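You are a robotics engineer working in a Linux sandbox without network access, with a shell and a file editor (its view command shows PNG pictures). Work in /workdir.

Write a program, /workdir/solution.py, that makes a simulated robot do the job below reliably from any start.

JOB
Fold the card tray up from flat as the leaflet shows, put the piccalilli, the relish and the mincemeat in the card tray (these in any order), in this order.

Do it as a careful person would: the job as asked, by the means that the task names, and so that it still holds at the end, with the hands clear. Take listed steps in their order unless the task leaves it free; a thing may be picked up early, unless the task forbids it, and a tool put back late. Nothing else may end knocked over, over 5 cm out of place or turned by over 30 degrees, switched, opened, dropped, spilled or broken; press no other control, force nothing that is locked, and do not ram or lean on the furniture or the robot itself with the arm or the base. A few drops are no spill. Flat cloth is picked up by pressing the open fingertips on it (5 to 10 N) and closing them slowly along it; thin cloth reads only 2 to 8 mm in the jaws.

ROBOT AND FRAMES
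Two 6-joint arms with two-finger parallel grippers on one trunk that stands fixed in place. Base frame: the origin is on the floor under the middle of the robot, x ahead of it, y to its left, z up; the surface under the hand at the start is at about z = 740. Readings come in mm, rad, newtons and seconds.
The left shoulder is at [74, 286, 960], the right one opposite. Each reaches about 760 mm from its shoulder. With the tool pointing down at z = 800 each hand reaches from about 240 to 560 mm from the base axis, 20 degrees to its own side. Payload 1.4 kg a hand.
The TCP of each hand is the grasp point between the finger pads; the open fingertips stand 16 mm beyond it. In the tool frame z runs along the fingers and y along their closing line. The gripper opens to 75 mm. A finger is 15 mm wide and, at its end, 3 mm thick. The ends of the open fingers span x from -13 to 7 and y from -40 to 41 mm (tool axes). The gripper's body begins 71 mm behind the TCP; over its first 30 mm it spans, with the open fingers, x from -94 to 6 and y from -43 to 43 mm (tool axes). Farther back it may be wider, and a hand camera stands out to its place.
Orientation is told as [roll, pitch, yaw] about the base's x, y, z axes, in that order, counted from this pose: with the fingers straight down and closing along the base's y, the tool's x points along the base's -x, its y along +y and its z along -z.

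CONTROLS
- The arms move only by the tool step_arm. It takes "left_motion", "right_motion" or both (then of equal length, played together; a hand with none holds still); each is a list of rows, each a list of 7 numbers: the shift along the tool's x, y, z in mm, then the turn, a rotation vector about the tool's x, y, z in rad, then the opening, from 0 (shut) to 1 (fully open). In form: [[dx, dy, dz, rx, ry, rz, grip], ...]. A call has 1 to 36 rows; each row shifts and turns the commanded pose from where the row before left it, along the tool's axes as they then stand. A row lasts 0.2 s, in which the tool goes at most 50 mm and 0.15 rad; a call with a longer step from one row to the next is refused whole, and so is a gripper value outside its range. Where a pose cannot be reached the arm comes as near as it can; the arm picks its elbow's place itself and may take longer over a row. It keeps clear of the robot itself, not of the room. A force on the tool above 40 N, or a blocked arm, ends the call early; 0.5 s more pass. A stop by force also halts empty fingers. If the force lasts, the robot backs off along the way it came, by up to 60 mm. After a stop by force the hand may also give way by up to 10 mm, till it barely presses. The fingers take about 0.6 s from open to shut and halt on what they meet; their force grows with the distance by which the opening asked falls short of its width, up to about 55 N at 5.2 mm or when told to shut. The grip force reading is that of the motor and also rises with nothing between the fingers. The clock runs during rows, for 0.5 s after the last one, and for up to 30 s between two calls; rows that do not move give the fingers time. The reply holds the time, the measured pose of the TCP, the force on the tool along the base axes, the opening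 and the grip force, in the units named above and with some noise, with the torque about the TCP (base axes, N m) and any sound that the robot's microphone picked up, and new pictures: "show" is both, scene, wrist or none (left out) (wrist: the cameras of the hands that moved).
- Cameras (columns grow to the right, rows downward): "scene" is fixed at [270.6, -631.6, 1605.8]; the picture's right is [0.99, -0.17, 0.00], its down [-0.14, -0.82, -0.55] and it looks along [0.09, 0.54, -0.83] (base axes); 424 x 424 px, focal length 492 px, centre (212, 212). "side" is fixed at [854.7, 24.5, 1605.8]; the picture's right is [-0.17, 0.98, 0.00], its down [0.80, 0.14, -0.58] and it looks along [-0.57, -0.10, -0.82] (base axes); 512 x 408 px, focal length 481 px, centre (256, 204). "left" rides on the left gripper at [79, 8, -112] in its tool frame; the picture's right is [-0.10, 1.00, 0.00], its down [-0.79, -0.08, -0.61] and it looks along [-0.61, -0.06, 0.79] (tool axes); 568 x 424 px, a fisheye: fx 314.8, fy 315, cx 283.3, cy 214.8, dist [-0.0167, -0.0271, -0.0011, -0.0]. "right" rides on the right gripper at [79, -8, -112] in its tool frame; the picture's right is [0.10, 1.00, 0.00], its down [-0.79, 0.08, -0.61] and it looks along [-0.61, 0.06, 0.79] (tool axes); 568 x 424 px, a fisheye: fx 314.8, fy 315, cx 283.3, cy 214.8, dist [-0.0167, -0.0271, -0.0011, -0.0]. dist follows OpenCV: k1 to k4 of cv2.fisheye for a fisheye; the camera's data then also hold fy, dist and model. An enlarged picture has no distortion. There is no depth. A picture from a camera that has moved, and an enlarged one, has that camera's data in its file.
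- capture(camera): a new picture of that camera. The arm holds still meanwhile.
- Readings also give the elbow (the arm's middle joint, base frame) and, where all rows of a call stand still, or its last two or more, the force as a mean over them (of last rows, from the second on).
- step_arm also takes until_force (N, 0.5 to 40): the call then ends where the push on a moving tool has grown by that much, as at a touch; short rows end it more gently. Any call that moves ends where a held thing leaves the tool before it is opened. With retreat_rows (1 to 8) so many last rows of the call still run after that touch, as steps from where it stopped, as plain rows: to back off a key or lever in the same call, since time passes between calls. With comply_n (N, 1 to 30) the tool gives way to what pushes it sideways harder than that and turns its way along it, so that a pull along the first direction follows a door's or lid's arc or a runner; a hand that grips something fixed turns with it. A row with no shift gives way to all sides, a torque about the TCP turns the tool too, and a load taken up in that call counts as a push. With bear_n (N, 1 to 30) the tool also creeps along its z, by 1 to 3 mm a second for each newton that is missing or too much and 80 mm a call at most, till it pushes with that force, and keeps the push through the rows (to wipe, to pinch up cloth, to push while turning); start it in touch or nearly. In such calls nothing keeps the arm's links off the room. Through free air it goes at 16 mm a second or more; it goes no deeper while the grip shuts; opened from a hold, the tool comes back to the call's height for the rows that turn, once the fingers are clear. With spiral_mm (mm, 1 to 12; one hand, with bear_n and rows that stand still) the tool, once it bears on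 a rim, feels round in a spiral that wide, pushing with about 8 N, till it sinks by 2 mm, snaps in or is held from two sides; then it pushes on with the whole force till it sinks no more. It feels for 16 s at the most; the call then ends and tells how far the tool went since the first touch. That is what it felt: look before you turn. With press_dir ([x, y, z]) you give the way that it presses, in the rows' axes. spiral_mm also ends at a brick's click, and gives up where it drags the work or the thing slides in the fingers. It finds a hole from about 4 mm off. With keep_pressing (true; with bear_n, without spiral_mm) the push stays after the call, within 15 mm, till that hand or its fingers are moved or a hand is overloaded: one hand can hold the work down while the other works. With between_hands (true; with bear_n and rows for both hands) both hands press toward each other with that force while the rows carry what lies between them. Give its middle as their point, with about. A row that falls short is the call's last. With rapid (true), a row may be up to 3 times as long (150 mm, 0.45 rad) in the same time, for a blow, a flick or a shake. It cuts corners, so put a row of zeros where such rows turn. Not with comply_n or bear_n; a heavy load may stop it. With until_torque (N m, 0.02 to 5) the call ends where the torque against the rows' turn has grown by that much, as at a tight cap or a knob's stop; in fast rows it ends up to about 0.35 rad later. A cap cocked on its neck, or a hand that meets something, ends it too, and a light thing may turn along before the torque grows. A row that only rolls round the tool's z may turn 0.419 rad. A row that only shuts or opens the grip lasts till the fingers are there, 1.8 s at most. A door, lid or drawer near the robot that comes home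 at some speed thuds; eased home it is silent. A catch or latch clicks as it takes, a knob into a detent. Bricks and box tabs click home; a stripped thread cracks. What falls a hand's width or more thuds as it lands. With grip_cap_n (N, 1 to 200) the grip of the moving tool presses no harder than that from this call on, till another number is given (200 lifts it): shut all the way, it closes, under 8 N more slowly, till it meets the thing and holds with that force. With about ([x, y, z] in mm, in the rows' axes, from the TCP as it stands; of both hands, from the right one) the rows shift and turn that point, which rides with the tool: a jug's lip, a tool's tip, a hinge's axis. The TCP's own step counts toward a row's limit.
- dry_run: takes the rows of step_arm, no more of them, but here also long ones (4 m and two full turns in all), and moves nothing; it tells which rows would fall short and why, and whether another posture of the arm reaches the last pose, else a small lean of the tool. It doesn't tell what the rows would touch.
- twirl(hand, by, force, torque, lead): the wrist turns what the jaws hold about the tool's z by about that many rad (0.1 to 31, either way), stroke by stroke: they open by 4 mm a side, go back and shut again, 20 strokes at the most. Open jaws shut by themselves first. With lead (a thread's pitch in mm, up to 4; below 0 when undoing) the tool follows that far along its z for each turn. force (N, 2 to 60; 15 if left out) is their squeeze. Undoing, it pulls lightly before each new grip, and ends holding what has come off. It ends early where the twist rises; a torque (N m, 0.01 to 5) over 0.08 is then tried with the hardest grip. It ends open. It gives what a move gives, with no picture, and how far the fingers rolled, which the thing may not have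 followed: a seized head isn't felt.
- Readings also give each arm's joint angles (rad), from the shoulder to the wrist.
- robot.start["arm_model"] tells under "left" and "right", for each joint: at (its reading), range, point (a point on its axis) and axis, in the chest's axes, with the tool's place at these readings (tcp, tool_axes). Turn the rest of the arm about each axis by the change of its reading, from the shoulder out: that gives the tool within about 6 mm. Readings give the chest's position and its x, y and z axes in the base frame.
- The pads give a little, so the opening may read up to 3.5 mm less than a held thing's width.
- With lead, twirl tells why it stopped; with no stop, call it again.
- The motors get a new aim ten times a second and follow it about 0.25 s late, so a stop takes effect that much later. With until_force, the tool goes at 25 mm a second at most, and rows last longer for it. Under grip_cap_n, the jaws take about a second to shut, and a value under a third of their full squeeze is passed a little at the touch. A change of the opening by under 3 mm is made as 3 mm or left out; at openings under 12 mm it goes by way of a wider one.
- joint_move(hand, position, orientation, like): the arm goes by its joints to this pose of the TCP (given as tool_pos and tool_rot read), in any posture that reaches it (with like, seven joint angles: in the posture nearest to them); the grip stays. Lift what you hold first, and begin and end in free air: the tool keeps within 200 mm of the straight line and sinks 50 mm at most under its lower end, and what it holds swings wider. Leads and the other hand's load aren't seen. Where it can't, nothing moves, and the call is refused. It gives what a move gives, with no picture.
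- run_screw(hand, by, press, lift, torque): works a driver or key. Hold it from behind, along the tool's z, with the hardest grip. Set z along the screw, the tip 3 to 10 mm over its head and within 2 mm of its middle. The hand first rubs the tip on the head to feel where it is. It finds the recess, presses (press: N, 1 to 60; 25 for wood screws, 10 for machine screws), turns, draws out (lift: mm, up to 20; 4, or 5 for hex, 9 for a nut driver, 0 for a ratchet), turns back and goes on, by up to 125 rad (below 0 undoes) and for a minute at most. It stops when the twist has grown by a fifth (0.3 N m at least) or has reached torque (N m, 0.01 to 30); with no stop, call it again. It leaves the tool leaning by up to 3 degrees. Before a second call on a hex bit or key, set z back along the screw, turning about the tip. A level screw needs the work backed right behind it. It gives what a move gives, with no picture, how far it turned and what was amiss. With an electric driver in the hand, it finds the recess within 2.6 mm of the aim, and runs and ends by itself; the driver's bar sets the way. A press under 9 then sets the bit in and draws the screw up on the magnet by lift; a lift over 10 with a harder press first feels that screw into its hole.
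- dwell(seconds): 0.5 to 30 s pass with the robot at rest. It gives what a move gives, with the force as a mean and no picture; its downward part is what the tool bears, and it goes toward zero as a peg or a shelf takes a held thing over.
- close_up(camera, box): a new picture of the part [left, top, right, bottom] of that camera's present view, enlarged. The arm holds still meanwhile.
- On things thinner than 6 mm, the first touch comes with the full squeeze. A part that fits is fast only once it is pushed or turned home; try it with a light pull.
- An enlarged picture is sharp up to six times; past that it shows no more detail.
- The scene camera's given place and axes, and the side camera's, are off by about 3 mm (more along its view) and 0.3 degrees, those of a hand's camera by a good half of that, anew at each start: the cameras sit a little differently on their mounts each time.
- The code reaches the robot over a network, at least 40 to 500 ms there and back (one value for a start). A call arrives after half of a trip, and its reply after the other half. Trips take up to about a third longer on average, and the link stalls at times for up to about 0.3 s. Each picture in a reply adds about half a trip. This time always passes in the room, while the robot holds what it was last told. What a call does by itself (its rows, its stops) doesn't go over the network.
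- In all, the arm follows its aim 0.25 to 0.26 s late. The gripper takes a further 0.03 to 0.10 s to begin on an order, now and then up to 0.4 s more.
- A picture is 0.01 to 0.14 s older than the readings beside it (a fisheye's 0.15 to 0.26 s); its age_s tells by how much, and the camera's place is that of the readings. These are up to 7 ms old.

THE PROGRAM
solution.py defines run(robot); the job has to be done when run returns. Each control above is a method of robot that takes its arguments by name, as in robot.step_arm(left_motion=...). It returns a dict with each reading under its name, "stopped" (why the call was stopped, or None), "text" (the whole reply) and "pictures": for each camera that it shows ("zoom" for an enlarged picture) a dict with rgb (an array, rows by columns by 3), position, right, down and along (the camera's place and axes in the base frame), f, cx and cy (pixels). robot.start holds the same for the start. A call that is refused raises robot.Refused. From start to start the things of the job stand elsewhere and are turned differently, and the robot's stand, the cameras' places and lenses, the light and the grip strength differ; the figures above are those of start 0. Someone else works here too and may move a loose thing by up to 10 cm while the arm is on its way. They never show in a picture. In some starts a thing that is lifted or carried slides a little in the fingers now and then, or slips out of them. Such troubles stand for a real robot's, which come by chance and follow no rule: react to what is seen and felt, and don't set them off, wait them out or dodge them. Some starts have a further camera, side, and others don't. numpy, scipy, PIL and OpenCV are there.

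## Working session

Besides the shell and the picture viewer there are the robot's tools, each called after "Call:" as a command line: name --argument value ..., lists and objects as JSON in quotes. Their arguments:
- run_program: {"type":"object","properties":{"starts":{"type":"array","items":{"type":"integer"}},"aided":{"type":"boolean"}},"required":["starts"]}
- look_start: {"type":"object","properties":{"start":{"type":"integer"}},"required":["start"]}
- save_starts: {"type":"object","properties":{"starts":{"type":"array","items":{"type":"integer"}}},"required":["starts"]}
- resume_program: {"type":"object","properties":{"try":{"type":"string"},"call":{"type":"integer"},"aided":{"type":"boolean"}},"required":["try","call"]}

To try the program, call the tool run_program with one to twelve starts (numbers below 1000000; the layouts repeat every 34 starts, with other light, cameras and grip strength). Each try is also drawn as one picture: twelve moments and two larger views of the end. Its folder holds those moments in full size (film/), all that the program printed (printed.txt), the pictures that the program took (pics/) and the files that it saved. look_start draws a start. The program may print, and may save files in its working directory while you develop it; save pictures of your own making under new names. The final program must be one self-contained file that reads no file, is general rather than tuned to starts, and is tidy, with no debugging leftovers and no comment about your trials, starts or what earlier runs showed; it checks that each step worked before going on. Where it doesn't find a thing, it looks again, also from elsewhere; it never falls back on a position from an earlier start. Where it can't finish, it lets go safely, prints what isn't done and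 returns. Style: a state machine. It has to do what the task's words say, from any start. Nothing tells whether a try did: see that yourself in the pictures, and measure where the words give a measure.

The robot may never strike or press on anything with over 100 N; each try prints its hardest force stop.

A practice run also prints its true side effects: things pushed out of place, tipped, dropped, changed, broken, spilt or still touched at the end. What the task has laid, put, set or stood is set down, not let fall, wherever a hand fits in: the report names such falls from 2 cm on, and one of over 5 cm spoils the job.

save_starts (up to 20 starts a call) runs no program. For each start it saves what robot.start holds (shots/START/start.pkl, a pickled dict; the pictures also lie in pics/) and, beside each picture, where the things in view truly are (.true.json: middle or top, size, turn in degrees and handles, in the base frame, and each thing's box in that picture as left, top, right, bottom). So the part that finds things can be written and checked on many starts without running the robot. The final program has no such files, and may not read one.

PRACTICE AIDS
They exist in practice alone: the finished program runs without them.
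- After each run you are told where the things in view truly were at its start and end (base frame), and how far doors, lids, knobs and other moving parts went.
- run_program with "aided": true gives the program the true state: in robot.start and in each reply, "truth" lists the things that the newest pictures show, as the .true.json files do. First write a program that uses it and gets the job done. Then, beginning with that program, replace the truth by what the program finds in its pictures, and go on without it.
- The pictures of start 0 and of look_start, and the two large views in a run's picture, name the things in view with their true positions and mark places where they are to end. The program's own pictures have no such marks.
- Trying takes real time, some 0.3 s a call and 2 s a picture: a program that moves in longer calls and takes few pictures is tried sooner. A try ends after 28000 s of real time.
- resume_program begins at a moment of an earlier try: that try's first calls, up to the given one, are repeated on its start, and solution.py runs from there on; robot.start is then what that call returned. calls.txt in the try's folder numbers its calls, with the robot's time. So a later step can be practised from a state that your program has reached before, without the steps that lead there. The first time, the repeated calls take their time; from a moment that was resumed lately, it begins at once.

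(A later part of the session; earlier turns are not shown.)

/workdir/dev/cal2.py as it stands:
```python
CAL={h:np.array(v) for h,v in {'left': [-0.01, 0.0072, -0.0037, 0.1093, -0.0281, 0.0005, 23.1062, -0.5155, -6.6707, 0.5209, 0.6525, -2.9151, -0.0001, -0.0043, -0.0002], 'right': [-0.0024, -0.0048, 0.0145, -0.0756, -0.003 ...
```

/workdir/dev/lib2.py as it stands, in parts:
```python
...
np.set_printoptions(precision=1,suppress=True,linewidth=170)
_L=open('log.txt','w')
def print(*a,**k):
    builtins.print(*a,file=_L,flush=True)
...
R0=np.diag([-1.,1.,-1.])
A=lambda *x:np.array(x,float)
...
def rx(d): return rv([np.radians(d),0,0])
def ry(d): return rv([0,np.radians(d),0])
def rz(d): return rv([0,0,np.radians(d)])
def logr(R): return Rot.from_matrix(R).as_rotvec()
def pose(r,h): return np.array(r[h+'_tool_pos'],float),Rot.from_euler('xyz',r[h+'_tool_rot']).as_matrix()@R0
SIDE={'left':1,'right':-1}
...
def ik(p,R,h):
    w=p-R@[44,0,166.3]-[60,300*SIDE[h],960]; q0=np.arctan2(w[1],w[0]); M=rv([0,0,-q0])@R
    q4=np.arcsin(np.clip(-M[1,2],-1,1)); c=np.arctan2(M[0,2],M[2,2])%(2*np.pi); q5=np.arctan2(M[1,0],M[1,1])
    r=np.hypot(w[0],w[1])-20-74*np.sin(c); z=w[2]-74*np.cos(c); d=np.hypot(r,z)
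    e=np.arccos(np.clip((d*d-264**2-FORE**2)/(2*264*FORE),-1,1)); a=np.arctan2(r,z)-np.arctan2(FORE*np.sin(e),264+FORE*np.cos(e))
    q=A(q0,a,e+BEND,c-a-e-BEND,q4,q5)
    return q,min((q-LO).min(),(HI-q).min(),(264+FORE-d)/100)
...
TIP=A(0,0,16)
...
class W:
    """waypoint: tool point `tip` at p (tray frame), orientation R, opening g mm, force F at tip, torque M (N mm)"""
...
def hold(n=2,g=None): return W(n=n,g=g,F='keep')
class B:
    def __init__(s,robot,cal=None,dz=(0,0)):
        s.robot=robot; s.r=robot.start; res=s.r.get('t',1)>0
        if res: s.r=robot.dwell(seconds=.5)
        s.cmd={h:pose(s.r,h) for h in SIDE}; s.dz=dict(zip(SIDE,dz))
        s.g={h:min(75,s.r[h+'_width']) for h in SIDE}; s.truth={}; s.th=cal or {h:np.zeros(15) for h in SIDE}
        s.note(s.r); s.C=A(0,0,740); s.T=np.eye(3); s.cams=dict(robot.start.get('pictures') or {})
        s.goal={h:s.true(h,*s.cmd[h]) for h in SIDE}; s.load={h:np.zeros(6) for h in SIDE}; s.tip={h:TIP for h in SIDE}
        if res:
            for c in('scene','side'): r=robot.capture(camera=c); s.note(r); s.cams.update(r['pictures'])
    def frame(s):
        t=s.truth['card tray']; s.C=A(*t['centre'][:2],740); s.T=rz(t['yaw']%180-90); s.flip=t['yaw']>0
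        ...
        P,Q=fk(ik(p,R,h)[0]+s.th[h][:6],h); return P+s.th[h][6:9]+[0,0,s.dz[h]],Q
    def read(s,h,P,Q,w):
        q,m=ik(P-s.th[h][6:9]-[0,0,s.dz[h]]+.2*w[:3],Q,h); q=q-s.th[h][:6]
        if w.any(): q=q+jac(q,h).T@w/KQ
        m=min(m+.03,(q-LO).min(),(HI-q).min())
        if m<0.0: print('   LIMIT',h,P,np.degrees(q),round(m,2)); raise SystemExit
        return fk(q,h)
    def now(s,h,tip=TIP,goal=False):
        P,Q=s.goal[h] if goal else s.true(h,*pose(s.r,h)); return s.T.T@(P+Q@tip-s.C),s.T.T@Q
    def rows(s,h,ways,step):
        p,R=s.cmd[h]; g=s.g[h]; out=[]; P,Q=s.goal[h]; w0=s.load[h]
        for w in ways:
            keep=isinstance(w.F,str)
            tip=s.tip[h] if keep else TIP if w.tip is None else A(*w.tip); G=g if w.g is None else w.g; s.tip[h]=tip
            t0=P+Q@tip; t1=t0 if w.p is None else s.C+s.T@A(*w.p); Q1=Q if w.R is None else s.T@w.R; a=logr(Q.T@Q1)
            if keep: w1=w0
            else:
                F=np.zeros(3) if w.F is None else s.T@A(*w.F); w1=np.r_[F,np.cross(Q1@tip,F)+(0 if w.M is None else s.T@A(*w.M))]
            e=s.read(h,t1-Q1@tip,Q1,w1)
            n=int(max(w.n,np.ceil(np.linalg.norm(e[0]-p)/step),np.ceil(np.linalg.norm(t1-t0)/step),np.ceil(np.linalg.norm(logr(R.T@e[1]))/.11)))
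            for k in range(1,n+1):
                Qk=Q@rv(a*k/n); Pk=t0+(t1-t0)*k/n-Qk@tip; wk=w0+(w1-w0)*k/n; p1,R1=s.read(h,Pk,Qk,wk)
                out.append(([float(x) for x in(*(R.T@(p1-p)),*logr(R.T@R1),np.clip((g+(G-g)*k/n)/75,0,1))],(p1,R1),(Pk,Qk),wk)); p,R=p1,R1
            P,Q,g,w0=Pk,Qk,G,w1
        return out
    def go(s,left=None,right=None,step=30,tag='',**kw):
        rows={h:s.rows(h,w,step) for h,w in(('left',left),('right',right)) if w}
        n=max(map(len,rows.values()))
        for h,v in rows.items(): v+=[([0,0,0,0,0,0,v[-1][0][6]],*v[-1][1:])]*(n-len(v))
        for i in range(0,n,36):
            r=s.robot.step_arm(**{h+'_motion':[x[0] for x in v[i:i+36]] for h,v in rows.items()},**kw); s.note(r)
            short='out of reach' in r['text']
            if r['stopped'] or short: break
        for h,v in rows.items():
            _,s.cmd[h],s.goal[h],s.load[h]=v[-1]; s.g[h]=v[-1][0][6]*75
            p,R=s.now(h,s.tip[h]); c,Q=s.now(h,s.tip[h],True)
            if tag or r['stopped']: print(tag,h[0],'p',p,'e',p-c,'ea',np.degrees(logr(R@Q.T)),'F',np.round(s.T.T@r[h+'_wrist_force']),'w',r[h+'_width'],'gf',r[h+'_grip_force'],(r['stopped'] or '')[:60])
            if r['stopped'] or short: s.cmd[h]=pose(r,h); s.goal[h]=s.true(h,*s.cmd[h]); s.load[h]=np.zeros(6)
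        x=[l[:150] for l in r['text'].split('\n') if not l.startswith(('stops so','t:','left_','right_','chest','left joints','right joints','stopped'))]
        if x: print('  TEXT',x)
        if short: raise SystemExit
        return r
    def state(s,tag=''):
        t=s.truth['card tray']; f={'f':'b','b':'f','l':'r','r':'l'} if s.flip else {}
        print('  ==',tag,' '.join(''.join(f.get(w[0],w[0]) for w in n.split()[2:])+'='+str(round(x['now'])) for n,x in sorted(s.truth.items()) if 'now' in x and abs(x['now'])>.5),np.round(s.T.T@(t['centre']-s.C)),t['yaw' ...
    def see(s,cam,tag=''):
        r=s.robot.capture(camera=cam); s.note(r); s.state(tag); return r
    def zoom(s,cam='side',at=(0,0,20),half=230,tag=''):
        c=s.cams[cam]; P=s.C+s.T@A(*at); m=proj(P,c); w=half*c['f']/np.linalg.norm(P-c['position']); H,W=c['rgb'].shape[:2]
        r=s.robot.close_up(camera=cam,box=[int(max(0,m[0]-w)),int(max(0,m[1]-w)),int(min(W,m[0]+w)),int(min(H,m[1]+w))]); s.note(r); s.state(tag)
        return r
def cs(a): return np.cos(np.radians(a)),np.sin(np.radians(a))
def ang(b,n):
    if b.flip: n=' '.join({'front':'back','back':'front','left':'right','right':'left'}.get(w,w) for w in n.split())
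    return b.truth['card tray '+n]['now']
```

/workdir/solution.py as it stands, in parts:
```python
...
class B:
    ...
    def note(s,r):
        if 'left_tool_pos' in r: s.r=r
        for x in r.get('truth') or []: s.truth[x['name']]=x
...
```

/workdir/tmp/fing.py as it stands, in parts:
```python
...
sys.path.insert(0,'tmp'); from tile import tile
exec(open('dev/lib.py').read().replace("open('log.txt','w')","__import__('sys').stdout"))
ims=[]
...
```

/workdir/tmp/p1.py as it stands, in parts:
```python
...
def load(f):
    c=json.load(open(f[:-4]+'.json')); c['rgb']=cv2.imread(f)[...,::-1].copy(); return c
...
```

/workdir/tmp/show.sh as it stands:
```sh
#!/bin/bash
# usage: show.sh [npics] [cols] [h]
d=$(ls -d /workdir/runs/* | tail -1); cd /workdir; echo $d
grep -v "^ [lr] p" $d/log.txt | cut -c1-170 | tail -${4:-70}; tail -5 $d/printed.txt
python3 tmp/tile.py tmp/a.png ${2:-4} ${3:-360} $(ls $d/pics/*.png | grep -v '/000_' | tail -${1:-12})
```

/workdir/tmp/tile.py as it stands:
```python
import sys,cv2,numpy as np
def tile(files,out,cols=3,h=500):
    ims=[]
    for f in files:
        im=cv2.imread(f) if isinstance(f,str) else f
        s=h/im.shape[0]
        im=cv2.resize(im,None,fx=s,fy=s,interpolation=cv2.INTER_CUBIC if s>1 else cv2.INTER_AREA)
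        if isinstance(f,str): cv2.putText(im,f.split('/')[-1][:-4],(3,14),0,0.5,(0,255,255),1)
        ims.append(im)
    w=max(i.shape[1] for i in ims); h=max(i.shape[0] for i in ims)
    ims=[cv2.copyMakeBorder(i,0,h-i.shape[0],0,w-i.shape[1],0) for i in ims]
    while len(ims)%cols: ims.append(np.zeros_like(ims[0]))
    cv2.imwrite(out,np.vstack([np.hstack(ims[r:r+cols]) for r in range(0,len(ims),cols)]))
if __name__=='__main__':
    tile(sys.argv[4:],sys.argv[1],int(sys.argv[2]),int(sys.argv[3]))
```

View /workdir/tmp/a.png

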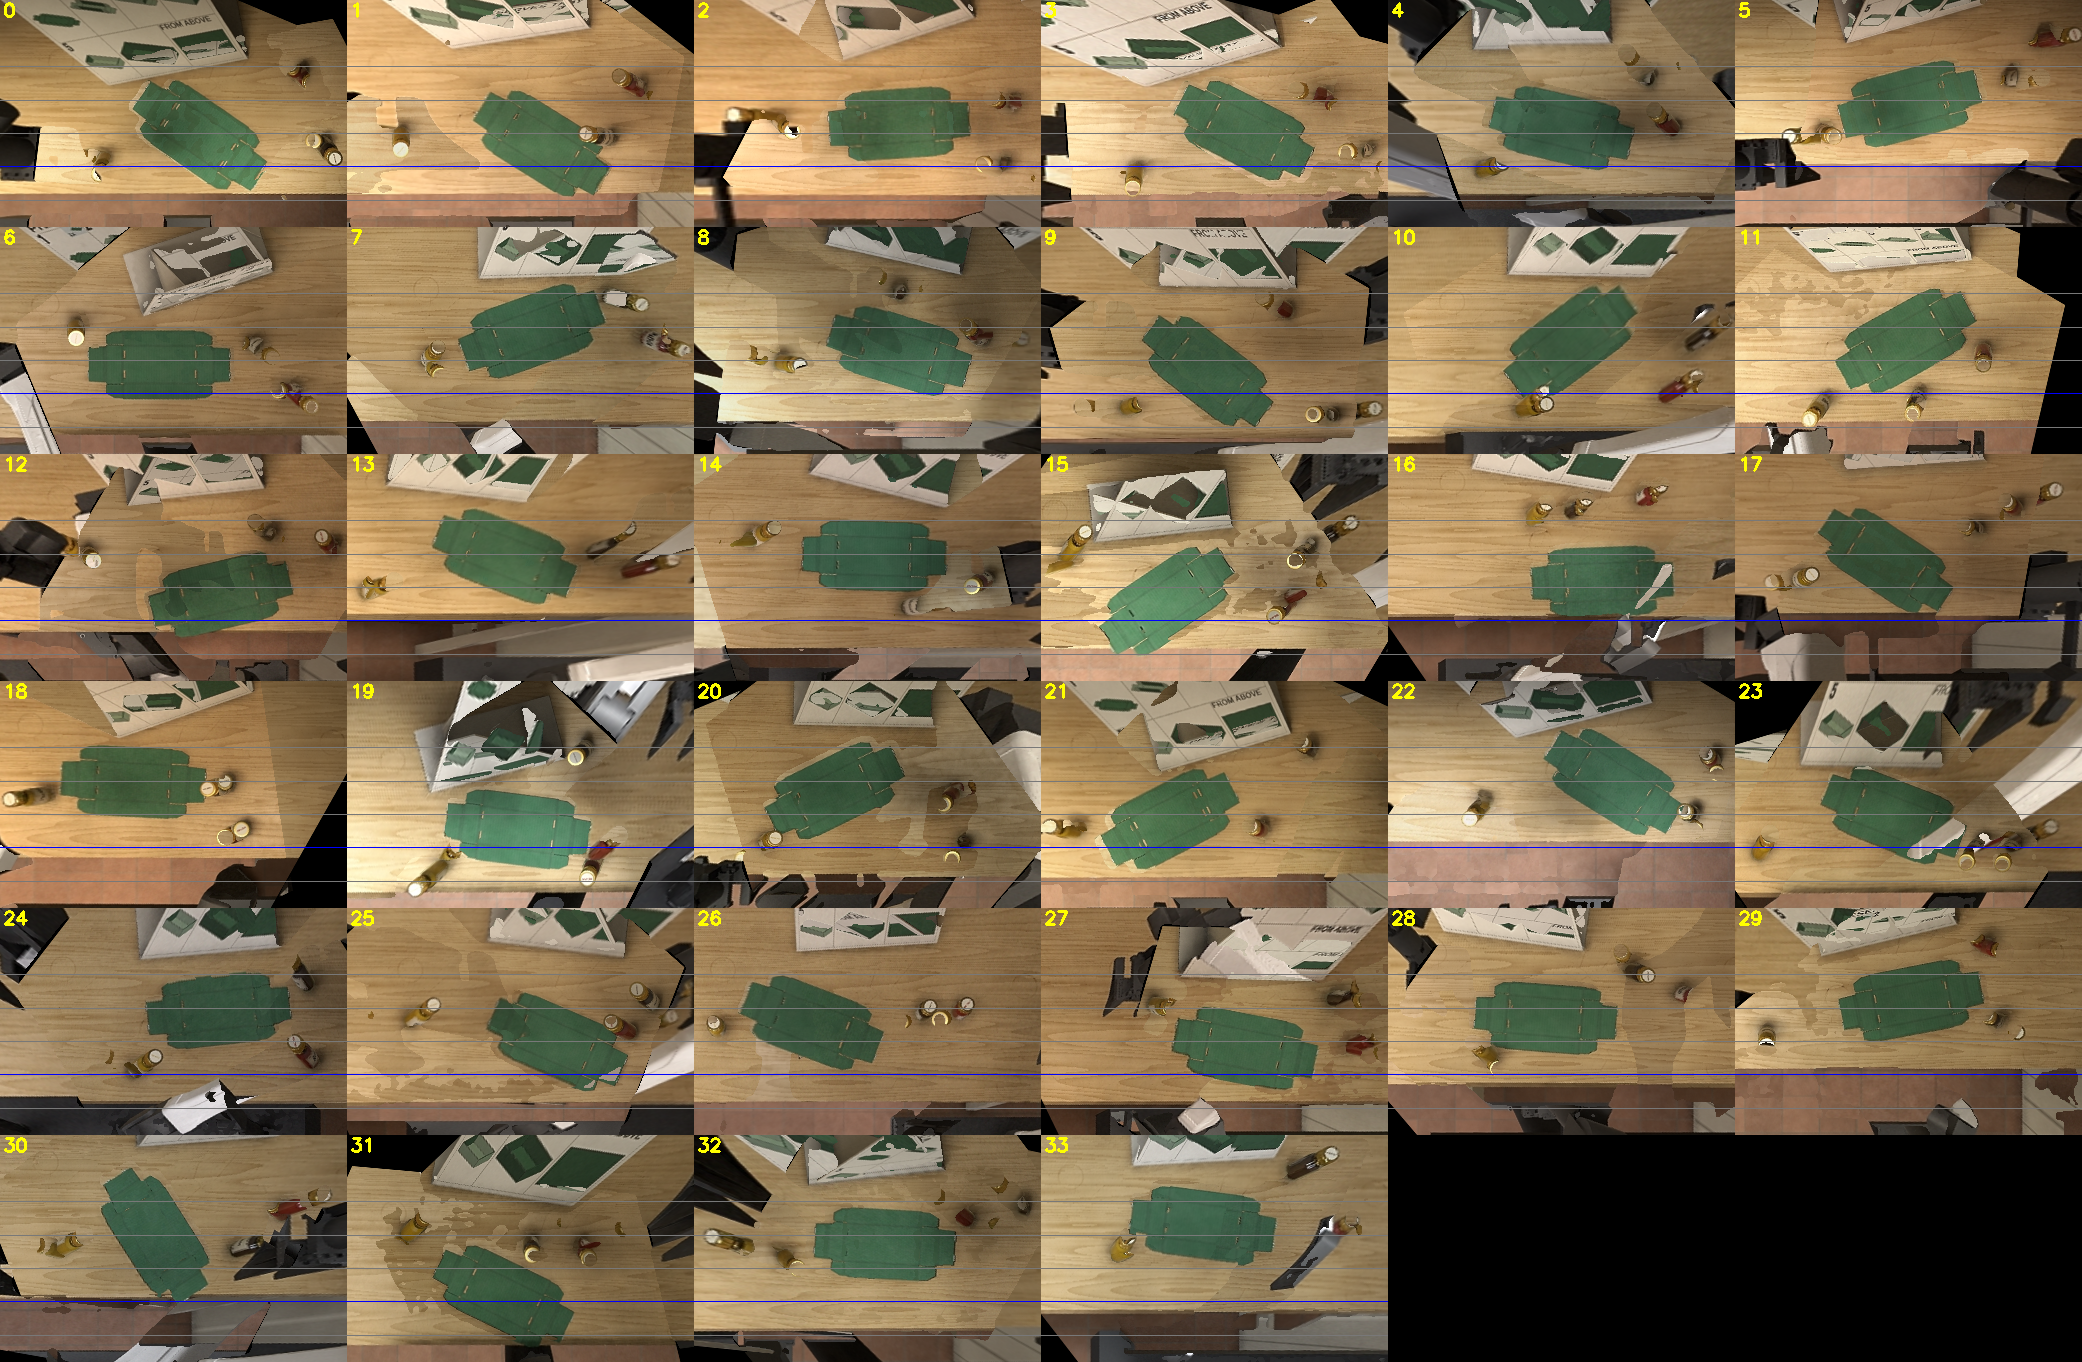

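```bash
cd /workdir
cat > tmp/r1.py <<'E'
exec(open('dev/lib2.py').read().replace("open('log.txt','w')","__import__('sys').stdout"))
def marg(h,p,R,tip):
    q,m=ik(p-R@tip,R,h); 
    return np.degrees(m),q
for lean in (0,10,20):
  for yaw in (90,80,70):
    row=[]
    for yc in (0,-50,-100):
      for Y in (0,-50,-100):
        T=rz(yaw-90); C=A(385,yc,740)
        m,q=marg('right',C+T@A(107,Y,0),T@rx(lean)@ry(5)@rz(90)@R0,A(0,-37.5,16)); row.append(m)
    print(lean,yaw,np.array(row),np.degrees(q))
print((rz(90)@R0))
E
python3 tmp/r1.py
```

```text
0 90 [-3.3 14.  29.1 14.  29.1 34.2 29.1 34.2 37.7] [ 19.3  50.7  83.8  50.3  -1.7 -70.7]
0 80 [-0.1 20.3 33.6 16.4 32.  37.9 30.2 36.3 40.8] [ 18.   47.7  89.5  47.2  -2.3 -62.1]
0 70 [ 4.4 27.6 37.9 20.2 35.1 41.5 31.9 38.8 44. ] [ 17.   44.7  95.3  44.   -3.  -53.1]
10 90 [12.5 28.1 37.7 28.1 37.7 40.4 37.7 40.4 41.7] [ 15.2  47.6  88.4  46.3 -10.9 -75.5]
10 80 [18.5 37.6 44.2 33.5 42.6 46.2 41.  44.7 47. ] [ 13.9  43.6  96.   41.  -11.2 -66.6]
10 70 [25.5 44.5 50.2 39.9 47.5 51.8 44.6 49.2 52.3] [ 13.1  39.6 103.5  35.7 -11.1 -57.2]
20 90 [27.4 41.  44.9 41.  44.9 44.6 44.9 44.6 37.6] [ 10.8  46.1  91.5  43.7 -20.5 -80.4]
20 80 [36.6 50.9 53.7 49.3 52.1 53.5 50.6 52.  47. ] [  9.5  41.  101.1  35.9 -20.5 -71. ]
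20 70 [46.4 58.2 61.8 55.3 59.1 61.4 56.3 58.8 56.8] [  8.8  36.1 110.3  28.2 -19.9 -61.2]
[[-0. -1.  0.]
 [-1.  0.  0.]
 [ 0.  0. -1.]]
```

```bash
cd /workdir; python3 - <<'E'
s=open('dev/lib2.py').read()
s=s.replace("s.tip={h:TIP for h in SIDE}\n","s.tip={h:TIP for h in SIDE}; s.bq={h:np.zeros(6) for h in SIDE}; s.bn={h:np.zeros(6) for h in SIDE}\n")
s=s.replace("def read(s,h,P,Q,w):","def read(s,h,P,Q,w,bq=0):").replace("q=q-s.th[h][:6]\n","q=q-s.th[h][:6]+bq\n")
s=s.replace("            e=s.read(h,t1-Q1@tip,Q1,w1)\n","            b1=s.bn[h] if w1.any() else np.zeros(6); e=s.read(h,t1-Q1@tip,Q1,w1,b1)\n")
s=s.replace("s.read(h,Pk,Qk,wk)\n","s.read(h,Pk,Qk,wk,b0+(b1-b0)*k/n)\n").replace("w0=s.load[h]\n","w0=s.load[h]; b0=s.bq[h]\n")
s=s.replace("P,Q,g,w0=Pk,Qk,G,w1\n","P,Q,g,w0,b0=Pk,Qk,G,w1,b1; s.bq[h]=b1; s.bn[h]=b1\n")
s=s.replace("s.load[h]=np.zeros(6)\n        x=","s.load[h]=np.zeros(6); s.bq[h]=s.bn[h]=np.zeros(6)\n        x=")
s=s.replace("    def state(s,tag=''):","""    def fix(s,h,gain=.8):
        P,Q=s.goal[h]; qg=ik(P-s.th[h][6:9]-[0,0,s.dz[h]]+.2*s.load[h][:3],Q,h)[0]-s.th[h][:6]; e=qg-ik(*pose(s.r,h),h)[0]
        e[:3]=0; e=np.sign(e)*np.maximum(abs(e)-.005,0); s.bn[h]=np.clip(s.bq[h]+gain*e,-.25,.25)
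    def touch(s,P,z=3):
        '''P: {hand:(X,Y,R)}'''
        s.go(**{h:[W((X,Y,z+50),R,0),W((X,Y,z+10),n=2),W((X,Y,z),n=5,F=(0,0,-20)),hold()] for h,(X,Y,R) in P.items()})
        for h in P:
            F=s.r[h+'_wrist_force'][2]; zz=s.now(h)[0][2]; d=z-(zz+.2*max(F,0)); s.dz[h]+=d; print('touch',h,'z',round(zz,1),'F',F,'dz',round(s.dz[h],1))
            s.goal[h]=(s.goal[h][0]+[0,0,d],s.goal[h][1])
    def state(s,tag=''):""")
s+='''
def drag(b,x,y,yaw=90,half=90):
    b.frame(); RB={h:ry(-10)@rx(-15*s)@R0 for h,s in SIDE.items()}
    b.touch({h:(-20,half*s,RB[h]) for h,s in SIDE.items()})
    D=b.T.T@(A(x,y,740)-b.C); dy=yaw-90-np.degrees(logr(b.T)[2]); u=D/np.linalg.norm(D)
    b.go(**{h:[W((-20,half*s,3),n=3,F=(0,0,-10)),W(D+rz(dy)@A(-20,half*s,3),rz(dy)@RB[h],n=12,F=4*u+[0,0,-10]),hold(),W(n=3),W(D+rz(dy)@A(-20,half*s,90),n=3)] for h,s in SIDE.items()})
    b.zoom(tag='dragged'); b.frame()
NAME={1:'back wall',-1:'front wall'}
def Mw(a,a0=0,k=11): return k*max(0,min(a-a0,a-.65*max(0,a-15.5)))
'''
open('dev/lib3.py','w').write(s)
E
cat > dev/e13.py <<'E'
def wall(b,sg,h,Yw,Xh,Yh,RH,top,tilt=lambda a:6,marks=(),wait=0):
    o='left' if h=='right' else 'right'; s=SIDE[h]; b.frame(); a0=ang(b,NAME[sg])
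    RW=lambda a:ry(sg*tilt(a))@rz(-90*s)@R0
    E=lambda a:48.5*A(*cs(a))+3*A(cs(a)[1],-cs(a)[0])
    d=min(14,E(a0)[1]+3)
    def T(a):
        if a<=80: return E(a)-d*A(cs(tilt(a))[1],cs(tilt(a))[0])
        return 34.5*A(*cs(a))+3*A(cs(a)[1],-cs(a)[0])
    def F(a):
        if a>70: return Mw(a,a0)/(48.5 if a<80 else 34.5)*A(-cs(a)[1],cs(a)[0])
        H=9 if d<5 else 7; return A(-H,(Mw(a,a0)/48.5-H*cs(a)[1])/cs(a)[0])
    def at(a,n=4,off=(0,0),f=None):
        g=np.interp(a,[50,80],[75,40]); t=T(a)+off; f=F(a) if f is None else A(*f)
        return W((sg*(56.5+t[0]),Yw,3+t[1]),RW(a),g,n,(1,sg*s*g/2,16),(sg*f[0],0,f[1]))
    hd=lambda H,n=4:W((Xh,Yh,3),RH,0,n,None,(-sg*.4*H,0,-26))
    b.go(**{o:[W((Xh,Yh,70),RH,0),W((Xh,Yh,9),n=2),hd(0),hold()],h:[at(a0,1,(8,70),(0,0)),at(a0,2,(8,8),(0,0)),at(a0,3,(5,0),(0,-2 if d<10 else 0)),hold()]})
    b.go(**{o:[hd(-9,6),hold()],h:[at(a0,6,f=(-13,-3) if d<10 else (-7,0)),hold()]},tag='pre')
    aa=list(np.arange(a0+(8 if d<5 else 15),top-4,8 if d<5 else 15))+[top]
    for a in aa:
        b.go(**{o:[hd(F(a)[0]),hold()],h:[at(a),hold()]})
        p=b.now(h,b.tip[h])[0]-b.now(h,b.tip[h],True)[0]; print('a',round(a),'e',p,'F',b.r[h+'_wrist_force'],'bq',np.degrees(b.bq[h][3:]),'hold',b.now(o)[0],b.r[o+'_wrist_force'])
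        b.see(h)
        if a>55: b.fix(h)
    if wait: b.robot.dwell(seconds=wait)
    back=max(a0,.65*(top-15.5))
    b.go(**{o:[hd(0,8)],h:[at(a,2,f=F(a)*k) for a,k in zip(np.linspace(top,back,5)[1:],(.75,.5,.25,0))]+[at(back,2,(8,0),(0,0)),at(back,3,(8,70),(0,0))]})
    b.go(**{o:[W(n=3),W((Xh,Yh,90),n=3)]}); b.see(h,'released')
def run(robot):
    b=B(robot,CAL,(2,3)); drag(b,385,-40)
    RH=ry(-25)@rx(-10)@rz(-90)@R0
    b.go(left=[W((-40,90,100),RH,0)])
    wall(b,1,'right',-60,-42,10,RH,42)
    if ang(b,'back wall')<8: wall(b,1,'right',-60,-42,10,RH,42)
    if ang(b,'back wall')>8: wall(b,1,'right',-60,-42,10,RH,165)
    b.zoom()
E
cat dev/lib3.py dev/cal2.py dev/e13.py > solution.py; python3 -c "import ast;ast.parse(open('solution.py').read())"
```

```text
(no output)
```

Call:
run_program --starts '[2]' --aided true

```text
start 2: the program ran to its end; ended at 14 s after 4 calls; force stops 0; side effects: none; picture: runs/025_start2/film.png
truly, at the start (base frame, mm): card tray middle [433.0, -54.0, 741.0], turned 94.0 degrees; piccalilli middle [446.0, 307.0, 775.0], turned -116.0 degrees; card tray inside top [429.0, -54.0, 743.0], turned 94.0 degrees; relish middle [494.0, -391.0, 775.0], turned -99.0 degrees; mincemeat middle [315.0, -364.0, 775.0], turned -59.0 degrees; card tray right back ear middle [345.0, 75.0, 741.0], turned to -0.0 degrees (shut 90.0, open 0.0); card tray back wall middle [353.0, -60.0, 741.0], turned to -0.0 degrees (shut 90.0, open 0.0); card tray right outer wall middle [424.0, 83.0, 741.0], turned to 0.0 degrees (shut 90.0, open 0.0); card tray right wall top middle [422.0, 110.0, 741.0], turned to -0.0 degrees (shut 90.0, open 0.0); card tray right inner wall middle [420.0, 137.0, 741.0], turned to -0.0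 degrees (shut 90.0, open 0.0); card tray left back ear middle [363.0, -194.0, 741.0], turned to 0.0 degrees (shut 90.0, open 0.0); card tray left inner wall middle [446.0, -245.0, 741.0], turned to -0.0 degrees (shut 90.0, open 0.0); card tray right front ear middle [503.0, 85.0, 741.0], turned to 0.0 degrees (shut 90.0, open 0.0); card tray left wall top middle [445.0, -219.0, 741.0], turned to -0.0 degrees (shut 90.0, open 0.0); card tray left outer wall middle [443.0, -191.0, 741.0], turned to 0.0 degrees (shut 90.0, open 0.0); card tray front wall middle [514.0, -49.0, 741.0], turned to -0.0 degrees (shut 90.0, open 0.0)
truly, at the end (base frame, mm): card tray middle [403.0, -46.0, 741.0], turned 93.0 degrees; piccalilli middle [446.0, 307.0, 775.0], turned -116.0 degrees; card tray inside top [399.0, -46.0, 743.0], turned 93.0 degrees; relish middle [494.0, -391.0, 775.0], turned -99.0 degrees; mincemeat middle [315.0, -364.0, 775.0], turned -59.0 degrees; card tray left back ear middle [330.0, -183.0, 742.0], turned to 0.0 degrees (shut 90.0, open 0.0); card tray right back ear middle [318.0, 85.0, 742.0], turned to 0.0 degrees (shut 90.0, open 0.0); card tray left outer wall middle [409.0, -183.0, 742.0], turned to 0.0 degrees (shut 90.0, open 0.0); card tray right outer wall middle [397.0, 92.0, 742.0], turned to 0.1 degrees (shut 90.0, open 0.0); card tray left wall top middle [411.0, -210.0, 742.0], turned to -0.0 degrees (shut 90.0, open 0.0); card tray right wall top middle [396.0, 119.0, 742.0], turned to -0.0 degrees (shut 90.0, open 0.0); card tray back wall middle [323.0, -49.0, 742.0], turned to 0.0 degrees (shut 90.0, open 0.0); card tray left inner wall middle [412.0, -237.0, 742.0], turned to -0.0 degrees (shut 90.0, open 0.0); card tray right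 inner wall middle [395.0, 146.0, 742.0], turned to -0.0 degrees (shut 90.0, open 0.0); card tray left front ear middle [488.0, -176.0, 742.0], turned to 0.0 degrees (shut 90.0, open 0.0); card tray right front ear middle [477.0, 92.0, 742.0], turned to 0.0 degrees (shut 90.0, open 0.0)
truly, parts that move: card tray right back ear turns from 90 (shut) to 0 (open) degrees: -0 at the start, -0 to -0 on the way, 0 at the end; card tray back wall turns from 90 (shut) to 0 (open) degrees: -0 at the start, -0 to -0 on the way, 0 at the end; card tray right outer wall turns from 90 (shut) to 0 (open) degrees: 0 at the start, 0 to 0.1 on the way, 0.1 at the end; card tray right wall top turns from 90 (shut) to 0 (open) degrees: -0 at the start, -0 to -0 on the way, -0 at the end; card tray right inner wall turns from 90 (shut) to 0 (open) degrees: -0 at the start, -0 to -0 on the way, -0 at the end; card tray left back ear turns from 90 (shut) to 0 (open) degrees: 0 at the start, 0 to 0 on the way, 0 at the end; card tray left inner wall turns from 90 (shut) to 0 (open) degrees: -0 at the start, -0 to -0 on the way, -0 at the end; card tray right front ear turns from 90 (shut) to 0 (open) degrees: 0 at the start, 0 to 0 on the way, 0 at the end
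```

```bash
cd /workdir; tmp/show.sh 12 4 300 90
```

```text
/workdir/runs/025_start2
touch left z -3.3 F 24.6 dz 3.4
touch right z -1.3 F 25.1 dz 2.2
  == dragged  [-29.  10.   1.] 93.0 0
   LIMIT right [ 483.4 -100.9  829.8] [ 28.5  72.2  24.9  92.1  -2.4 -64.9] -0.07
```

```bash
cd /workdir; python3 - <<'E'
s=open('dev/lib3.py').read()
a=s.index("    b.go(**{h:[W((-20,half*s,3),n=3"); e=s.index("    b.zoom(tag='dragged')")
s=s[:a]+"""    at=lambda h,s,n,f=4:W(D+rz(dy)@A(-20,half*s,3),rz(dy)@RB[h],n=n,F=f*u+[0,0,-10])
    b.go(**{h:[W((-20,half*s,3),n=3,F=(0,0,-10)),at(h,s,12),hold()] for h,s in SIDE.items()})
    for i in range(2):
        for h in SIDE: b.fix(h,1)
        b.go(**{h:[at(h,s,4),hold()] for h,s in SIDE.items()})
    b.go(**{h:[W(n=3),W(D+rz(dy)@A(-20,half*s,90),n=3)] for h,s in SIDE.items()})
"""+s[e:]
open('dev/lib3.py','w').write(s)
E
sed -i 's/drag(b,385,-40)/drag(b,380,-50)/; s/(8,70),(0,0))/(8,55),(0,0))/g' dev/e13.py
cat dev/lib3.py dev/cal2.py dev/e13.py > solution.py
```

```text
(no output)
```

Call:
run_program --starts '[2]' --aided true

```text
start 2: the program ran to its end; ended at 45 s after 21 calls; force stops 2, the hardest at 43 N; side effects: none; picture: runs/026_start2/film.png
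truly, at the start (base frame, mm): card tray middle [433.0, -54.0, 741.0], turned 94.0 degrees; piccalilli middle [446.0, 307.0, 775.0], turned -116.0 degrees; card tray inside top [429.0, -54.0, 743.0], turned 94.0 degrees; relish middle [494.0, -391.0, 775.0], turned -99.0 degrees; mincemeat middle [315.0, -364.0, 775.0], turned -59.0 degrees; card tray right back ear middle [345.0, 75.0, 741.0], turned to -0.0 degrees (shut 90.0, open 0.0); card tray back wall middle [353.0, -60.0, 741.0], turned to -0.0 degrees (shut 90.0, open 0.0); card tray right outer wall middle [424.0, 83.0, 741.0], turned to 0.0 degrees (shut 90.0, open 0.0); card tray right wall top middle [422.0, 110.0, 741.0], turned to -0.0 degrees (shut 90.0, open 0.0); card tray right inner wall middle [420.0, 137.0, 741.0], turned to -0.0 degrees (shut 90.0, open 0.0); card tray left back ear middle [363.0, -194.0, 741.0], turned to 0.0 degrees (shut 90.0, open 0.0); card tray left inner wall middle [446.0, -245.0, 741.0], turned to -0.0 degrees (shut 90.0, open 0.0); card tray right front ear middle [503.0, 85.0, 741.0], turned to 0.0 degrees (shut 90.0, open 0.0); card tray left wall top middle [445.0, -219.0, 741.0], turned to -0.0 degrees (shut 90.0, open 0.0); card tray left outer wall middle [443.0, -191.0, 741.0], turned to 0.0 degrees (shut 90.0, open 0.0); card tray front wall middle [514.0, -49.0, 741.0], turned to -0.0 degrees (shut 90.0, open 0.0)
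truly, at the end (base frame, mm): card tray middle [393.0, -54.0, 741.0], turned 88.0 degrees; piccalilli middle [446.0, 307.0, 775.0], turned -116.0 degrees; card tray inside top [389.0, -54.0, 743.0], turned 88.0 degrees; relish middle [494.0, -391.0, 775.0], turned -99.0 degrees; mincemeat middle [315.0, -364.0, 775.0], turned -59.0 degrees; card tray back wall middle [313.0, -51.0, 742.0], turned to 0.1 degrees (shut 90.0, open 0.0); card tray front wall middle [474.0, -57.0, 741.0], turned to -0.0 degrees (shut 90.0, open 0.0); card tray left front ear middle [467.0, -192.0, 742.0], turned to 0.0 degrees (shut 90.0, open 0.0); card tray right back ear middle [319.0, 83.0, 742.0], turned to 0.1 degrees (shut 90.0, open 0.0); card tray left outer wall middle [388.0, -192.0, 742.0], turned to 0.1 degrees (shut 90.0, open 0.0); card tray right outer wall middle [398.0, 83.0, 742.0], turned to 0.1 degrees (shut 90.0, open 0.0); card tray left wall top middle [387.0, -219.0, 742.0], turned to -0.0 degrees (shut 90.0, open 0.0); card tray right wall top middle [399.0, 111.0, 742.0], turned to 0.0 degrees (shut 90.0, open 0.0); card tray left back ear middle [309.0, -186.0, 742.0], turned to 0.1 degrees (shut 90.0, open 0.0); card tray left inner wall middle [386.0, -246.0, 742.0], turned to -0.0 degrees (shut 90.0, open 0.0); card tray right front ear middle [478.0, 77.0, 742.0], turned to 0.0 degrees (shut 90.0, open 0.0)
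truly, parts that move: card tray right back ear turns from 90 (shut) to 0 (open) degrees: -0 at the start, -0 to 0.1 on the way, 0.1 at the end; card tray back wall turns from 90 (shut) to 0 (open) degrees: -0 at the start, -0 to 0.1 on the way, 0.1 at the end; card tray right outer wall turns from 90 (shut) to 0 (open) degrees: 0 at the start, 0 to 0.1 on the way, 0.1 at the end; card tray right wall top turns from 90 (shut) to 0 (open) degrees: -0 at the start, -0 to -0 on the way, 0 at the end; card tray right inner wall turns from 90 (shut) to 0 (open) degrees: -0 at the start, -0 to -0 on the way, -0 at the end; card tray left back ear turns from 90 (shut) to 0 (open) degrees: 0 at the start, 0 to 0.1 on the way, 0.1 at the end; card tray left inner wall turns from 90 (shut) to 0 (open) degrees: -0 at the start, -0 to -0 on the way, -0 at the end; card tray right front ear turns from 90 (shut) to 0 (open) degrees: 0 at the start, 0 to 0 on the way, 0 at the end
```

```bash
cd /workdir; tmp/show.sh 12 4 300 90
```

```text
/workdir/runs/026_start2
touch left z -3.3 F 25.0 dz 3.3
touch right z -1.2 F 24.9 dz 2.3
  == dragged  [-37.   3.   1.] 91.0 0
pre l p [-47.7  15.    3.5] e [-5.7  5.   0.5] ea [ 1.7  1.2 -0.1] F [-4. -0. 13.] w 0.0 gf 0.1 stopped in row 7 (left hand): the force on the tool passed i
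pre r p [101.  -61.5   0.5] e [-4.  -1.5  0.5] ea [0.  0.9 0.1] F [-7. -3.  2.] w 74.8 gf 0.0 stopped in row 7 (left hand): the force on the tool passed i
a 8 e [0. 0. 0.] F [0.1, 0.6, 1.0] bq [0. 0. 0.] hold [-42.9  13.    3.5] [-4.1, 0.3, 13.4]
  ==   [-3. -1.  1.] 88.0 0
a 16 e [-60.9 -13.6   1.6] F [-1.3, -1.0, -0.9] bq [0. 0. 0.] hold [-49.8  19.2  -7.6] [-1.8, -7.9, 33.5]
  ==   [-3. -1.  1.] 88.0 0
a 24 e [-60.8 -13.1  -0.1] F [2.7, -0.1, -1.4] bq [0. 0. 0.] hold [-49.8  19.2  -7.7] [-2.4, -7.0, 32.5]
  ==   [-3. -1.  1.] 88.0 0
a 32 e [-60.6 -12.8  -0.3] F [5.4, 4.0, -1.7] bq [0. 0. 0.] hold [-49.8  19.2  -7.7] [-2.7, -5.9, 33.7]
  ==   [-3. -1.  1.] 88.0 0
a 42 e [-60.4 -13.8   0. ] F [6.6, 3.3, -0.5] bq [0. 0. 0.] hold [-49.9  19.1  -7.8] [-2.0, -6.6, 34.3]
  ==   [-2. -1.  1.] 88.0 0
  TEXT ['left hand out of reach, approached as far as the arm can: row 6 (row 6: the arm would meet the other arm; short by 13.0 mm and 0.0 rad)']
```

```bash
cd /workdir; cat > dev/e14.py <<'E'
EE=lambda a:48.5*A(*cs(a))+3*A(cs(a)[1],-cs(a)[0])
def lift(b,sg,h,Yw,Xh,Yh,RH,top,tilt=6,H=9):
    o='left' if h=='right' else 'right'; s=SIDE[h]; b.frame(); a0=ang(b,NAME[sg])
    RW=ry(sg*tilt)@rz(-90*s)@R0; d=min(14,EE(a0)[1]+3)
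    T=lambda a:EE(a)-d*A(cs(tilt)[1],cs(tilt)[0])
    F=lambda a:A(-H,max(0,(Mw(a,a0)/48.5-H*cs(a)[1])/cs(a)[0]))
    def at(a,n=4,off=(0,0),f=None):
        t=T(a)+off; f=F(a) if f is None else A(*f)
        return W((sg*(56.5+t[0]),Yw,3+t[1]),RW,75,n,(1,sg*s*37.5,16),(sg*f[0],0,f[1]))
    hd=lambda H,n=4,P=18:W((Xh,Yh,3),RH,0,n,None,(-sg*.4*H,0,-P))
    b.go(**{o:[W((Xh,Yh,70),RH,0),W((Xh,Yh,9),n=2),W((Xh,Yh,1.5),n=3),hd(0),hold()],h:[at(a0,1,(8,55),(0,0)),at(a0,2,(8,8),(0,0)),at(a0,3,(5,0),(0,-2 if d<10 else 0)),hold()]},tag='dn')
    b.go(**{o:[hd(-9,6),hold()],h:[at(a0,6,f=(-H-4,-3) if d<10 else (-H,0)),hold()]},tag='pre')
    for a in list(np.arange(a0+8,top-4,8 if d<5 else 15))+[top]:
        b.go(**{h:[at(a),hold()]}); b.note(b.robot.capture(camera=h))
        p=b.now(h,b.tip[h])[0]-b.now(h,b.tip[h],True)[0]; print('a',round(a),'->',ang(b,NAME[sg]),'e',p,'F',b.r[h+'_wrist_force'],'hold',b.now(o)[0],b.r[o+'_wrist_force'])
        if abs(p[0])>25: break
    back=max(a0,.65*(top-15.5))
    b.go(**{o:[hd(0,8)],h:[at(back,5,f=(-2,0)),at(back,2,(8,0),(0,0)),at(back,3,(8,45),(0,0))]})
    b.go(**{o:[W(n=3),W((Xh,Yh,90),n=3)]}); b.see(h,'released')
def pinch(b,sg,h,Yw,top,cap=30,wait=0):
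    s=SIDE[h]; b.frame(); a0=ang(b,NAME[sg]); RW=lambda a:ry(sg*(90-a))@rz(-90*s)@R0
    w=min(75,max(30,EE(a0)[0]+22)); G=lambda *x,**k:b.go(**{h:list(x)},**k)
    inn=lambda z,n,F=None:W((sg*(56.5-9),Yw,z),RW(90),w,n,(1,-sg*s*w/2,16),F)
    G(inn(70,1),inn(12,3),inn(5,3),hold())
    G(W((sg*58,Yw,5),RW(90),0,10,None,(0,0,-6)),hold(5),grip_cap_n=cap,tag='shut'); b.see(h,'pinched')
    def at(a,k=1,g=0):
        r=np.interp(a,[90,140],[3,9]); c,n=cs(a); return W((sg*(56.5+r*c+1.5*n),Yw,3+r*n-1.5*c),RW(a),g,4,None,(0,0,-9*k),(0,-sg*Mw(a,a0)*k,0))
    for a in list(range(110,top-5,15))+[top]:
        G(at(a),hold()); b.note(b.robot.capture(camera=h)); print('a',a,'->',ang(b,NAME[sg]),'e',b.now(h)[0]-b.now(h,TIP,True)[0],b.r[h+'_wrist_force'],b.r[h+'_width'],b.r[h+'_grip_force'],b.truth['card tray']['tilt'])
    if wait: b.robot.dwell(seconds=wait)
    G(at(90,0),hold(1,40),hold(3),W((sg*58,Yw,70),RW(90),40,3)); b.see(h,'released')
def run(robot):
    b=B(robot,CAL,(3,2)); drag(b,372,-50)
    RH=ry(-30)@rx(-12)@rz(-90)@R0
    b.go(left=[W((-40,90,100),RH,0)])
    for top in(40,65,75):
        if ang(b,'back wall')<35: lift(b,1,'right',-60,-30,0,RH,top if ang(b,'back wall')<8 else 80)
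    b.go(left=[W((-40,200,150),RH,0)])
    if ang(b,'back wall')>30:
        for top,wait in((110,0),(130,0),(130,25),(150,0)): pinch(b,1,'right',-30,top,wait=wait)
    b.zoom()
E
cat dev/lib3.py dev/cal2.py dev/e14.py > solution.py
```

```text
(no output)
```

Call:
run_program --starts '[2]' --aided true

```text
start 2: the program ran to its end; ended at 74 s after 36 calls; force stops 0; side effects: none; picture: runs/027_start2/film.png
truly, at the start (base frame, mm): card tray middle [433.0, -54.0, 741.0], turned 94.0 degrees; piccalilli middle [446.0, 307.0, 775.0], turned -116.0 degrees; card tray inside top [429.0, -54.0, 743.0], turned 94.0 degrees; relish middle [494.0, -391.0, 775.0], turned -99.0 degrees; mincemeat middle [315.0, -364.0, 775.0], turned -59.0 degrees; card tray right back ear middle [345.0, 75.0, 741.0], turned to -0.0 degrees (shut 90.0, open 0.0); card tray back wall middle [353.0, -60.0, 741.0], turned to -0.0 degrees (shut 90.0, open 0.0); card tray right outer wall middle [424.0, 83.0, 741.0], turned to 0.0 degrees (shut 90.0, open 0.0); card tray right wall top middle [422.0, 110.0, 741.0], turned to -0.0 degrees (shut 90.0, open 0.0); card tray right inner wall middle [420.0, 137.0, 741.0], turned to -0.0 degrees (shut 90.0, open 0.0); card tray left back ear middle [363.0, -194.0, 741.0], turned to 0.0 degrees (shut 90.0, open 0.0); card tray left inner wall middle [446.0, -245.0, 741.0], turned to -0.0 degrees (shut 90.0, open 0.0); card tray right front ear middle [503.0, 85.0, 741.0], turned to 0.0 degrees (shut 90.0, open 0.0); card tray left wall top middle [445.0, -219.0, 741.0], turned to -0.0 degrees (shut 90.0, open 0.0); card tray left outer wall middle [443.0, -191.0, 741.0], turned to 0.0 degrees (shut 90.0,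 open 0.0); card tray front wall middle [514.0, -49.0, 741.0], turned to -0.0 degrees (shut 90.0, open 0.0)
truly, at the end (base frame, mm): card tray middle [370.0, -54.0, 741.0], turned 80.0 degrees; piccalilli middle [446.0, 307.0, 775.0], turned -116.0 degrees; card tray inside top [366.0, -53.0, 743.0], turned 80.0 degrees; relish middle [494.0, -391.0, 775.0], turned -99.0 degrees; mincemeat middle [315.0, -364.0, 775.0], turned -59.0 degrees; card tray front wall middle [450.0, -68.0, 742.0], turned to 0.0 degrees (shut 90.0, open 0.0); card tray left front ear middle [425.0, -200.0, 742.0], turned to 0.1 degrees (shut 90.0, open 0.0); card tray left outer wall middle [346.0, -189.0, 742.0], turned to 0.1 degrees (shut 90.0, open 0.0); card tray left wall top middle [342.0, -216.0, 742.0], turned to -0.0 degrees (shut 90.0, open 0.0); card tray right inner wall middle [404.0, 135.0, 742.0], turned to -0.0 degrees (shut 90.0, open 0.0); card tray right wall top middle [399.0, 108.0, 742.0], turned to 0.0 degrees (shut 90.0, open 0.0); card tray right back ear middle [316.0, 92.0, 742.0], turned to 0.0 degrees (shut 90.0, open 0.0); card tray right outer wall middle [395.0, 81.0, 742.0], turned to 0.2 degrees (shut 90.0, open 0.0); card tray left inner wall middle [337.0, -243.0, 742.0], turned to -0.0 degrees (shut 90.0, open 0.0); card tray back wall middle [291.0, -40.0, 742.0], turned to 0.1 degrees (shut 90.0, open 0.0); card tray left back ear middle [269.0, -172.0, 742.0], turned to 0.2 degrees (shut 90.0, open 0.0)
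truly, parts that move: card tray right back ear turns from 90 (shut) to 0 (open) degrees: -0 at the start, -0 to -0 on the way, 0 at the end; card tray back wall turns from 90 (shut) to 0 (open) degrees: -0 at the start, -0 to 0.1 on the way, 0.1 at the end; card tray right outer wall turns from 90 (shut) to 0 (open) degrees: 0 at the start, 0 to 0.2 on the way, 0.2 at the end; card tray right wall top turns from 90 (shut) to 0 (open) degrees: -0 at the start, -0 to -0 on the way, 0 at the end; card tray right inner wall turns from 90 (shut) to 0 (open) degrees: -0 at the start, -0 to -0 on the way, -0 at the end; card tray left back ear turns from 90 (shut) to 0 (open) degrees: 0 at the start, 0 to 0.2 on the way, 0.2 at the end; card tray left inner wall turns from 90 (shut) to 0 (open) degrees: -0 at the start, -0 to -0 on the way, -0 at the end; card tray right front ear turns from 90 (shut) to 0 (open) degrees: 0 at the start, 0 to 0 on the way, 0 at the end
```

```bash
cd /workdir; tmp/show.sh 12 4 300 90
```

```text
/workdir/runs/027_start2
touch left z -2.5 F 25.9 dz 3.3
touch right z -2.1 F 23.7 dz 2.3
  == dragged  [-48.   3.   1.] 90.0 0
dn l p [-35.9   2.5  -1.5] e [-5.9  2.5 -4.5] ea [ 0.7  1.3 -0.3] F [-1. -2. 22.] w 0.0 gf 40.7 
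dn r p [110.4 -59.   -0.6] e [ 0.4  1.  -0.6] ea [ 0.4  0.2 -0.1] F [ 5.  3. -1.] w 74.8 gf 0.0 
pre l p [-38.7   5.4  -1.9] e [-8.7  5.4 -4.9] ea [ 1.7  2.1 -0.3] F [-9. -3. 28.] w 0.0 gf 41.0 
pre r p [ 86.8 -65.   -1.7] e [-18.2  -5.   -1.7] ea [-0.6  3.5 -0.9] F [10. -2.  0.] w 75.0 gf 1.5 
a 8 -> 7.5 e [-16.3  -4.4  -1.3] F [6.4, -2.0, -2.4] hold [-38.7   5.4  -1.9] [-9.7, -2.2, 27.4]
a 16 -> -0.0 e [-59.4 -16.1   3.2] F [7.4, 3.6, -1.4] hold [-38.5   5.3  -2. ] [-9.2, -2.5, 28.1]
  == released  [-5.  0.  1.] 87.0 0
dn l p [-35.4   3.7  -1.4] e [-5.4  3.7 -4.4] ea [0.8 1.4 0.1] F [-0. -5. 22.] w 0.0 gf 41.0 
dn r p [109.8 -60.   -0. ] e [-0.2  0.  -0. ] ea [ 0.2 -0.   0.1] F [0. 0. 2.] w 74.8 gf 0.1 
pre l p [-38.8   5.9  -1.3] e [-8.8  5.9 -4.3] ea [1.7 1.9 0.1] F [-9. -2. 27.] w 0.0 gf 41.2 
pre r p [ 86.1 -65.3  -1.6] e [-18.9  -5.3  -1.6] ea [-0.7  3.4 -1. ] F [16.  1.  0.] w 75.0 gf 0.9 
a 8 -> 6.8 e [-16.8  -5.1  -1.8] F [12.5, 0.4, -4.0] hold [-38.8   5.9  -1.3] [-9.8, -1.7, 27.2]
a 16 -> -0.0 e [-57.2 -17.    2.5] F [5.5, 3.0, -2.9] hold [-38.6   5.9  -1.3] [-9.4, -1.7, 26.5]
  == released  [-4. -1.  1.] 83.0 0
dn l p [-36.1   3.6  -1.5] e [-6.1  3.6 -4.5] ea [0.4 1.4 0.3] F [-2. -1. 22.] w 0.0 gf 41.4 
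dn r p [109.7 -59.8  -1.1] e [-0.3  0.2 -1.1] ea [ 0.4 -0.   0.2] F [3. 2. 0.] w 74.8 gf 0.1 
pre l p [-39.9   6.1  -2.2] e [-9.9  6.1 -5.2] ea [ 1.6  2.4 -0.3] F [-9. -2. 27.] w 0.0 gf 40.9 
pre r p [ 84.6 -66.3  -1.5] e [-20.4  -6.3  -1.5] ea [-0.9  3.9 -0.8] F [17.  1.  0.] w 75.0 gf 1.4 
a 8 -> 6.8 e [-18.4  -6.3  -1.8] F [12.0, -0.2, -4.3] hold [-39.9   6.1  -2.2] [-10.4, -1.8, 28.2]
a 16 -> -0.0 e [-55.7 -17.4   2.2] F [3.0, 1.1, -2.1] hold [-39.7   6.   -2.2] [-9.8, -1.1, 27.8]
  == released  [-6.  0.  1.] 80.0 0
  ==   [-6.  0.  1.] 80.0 0
```

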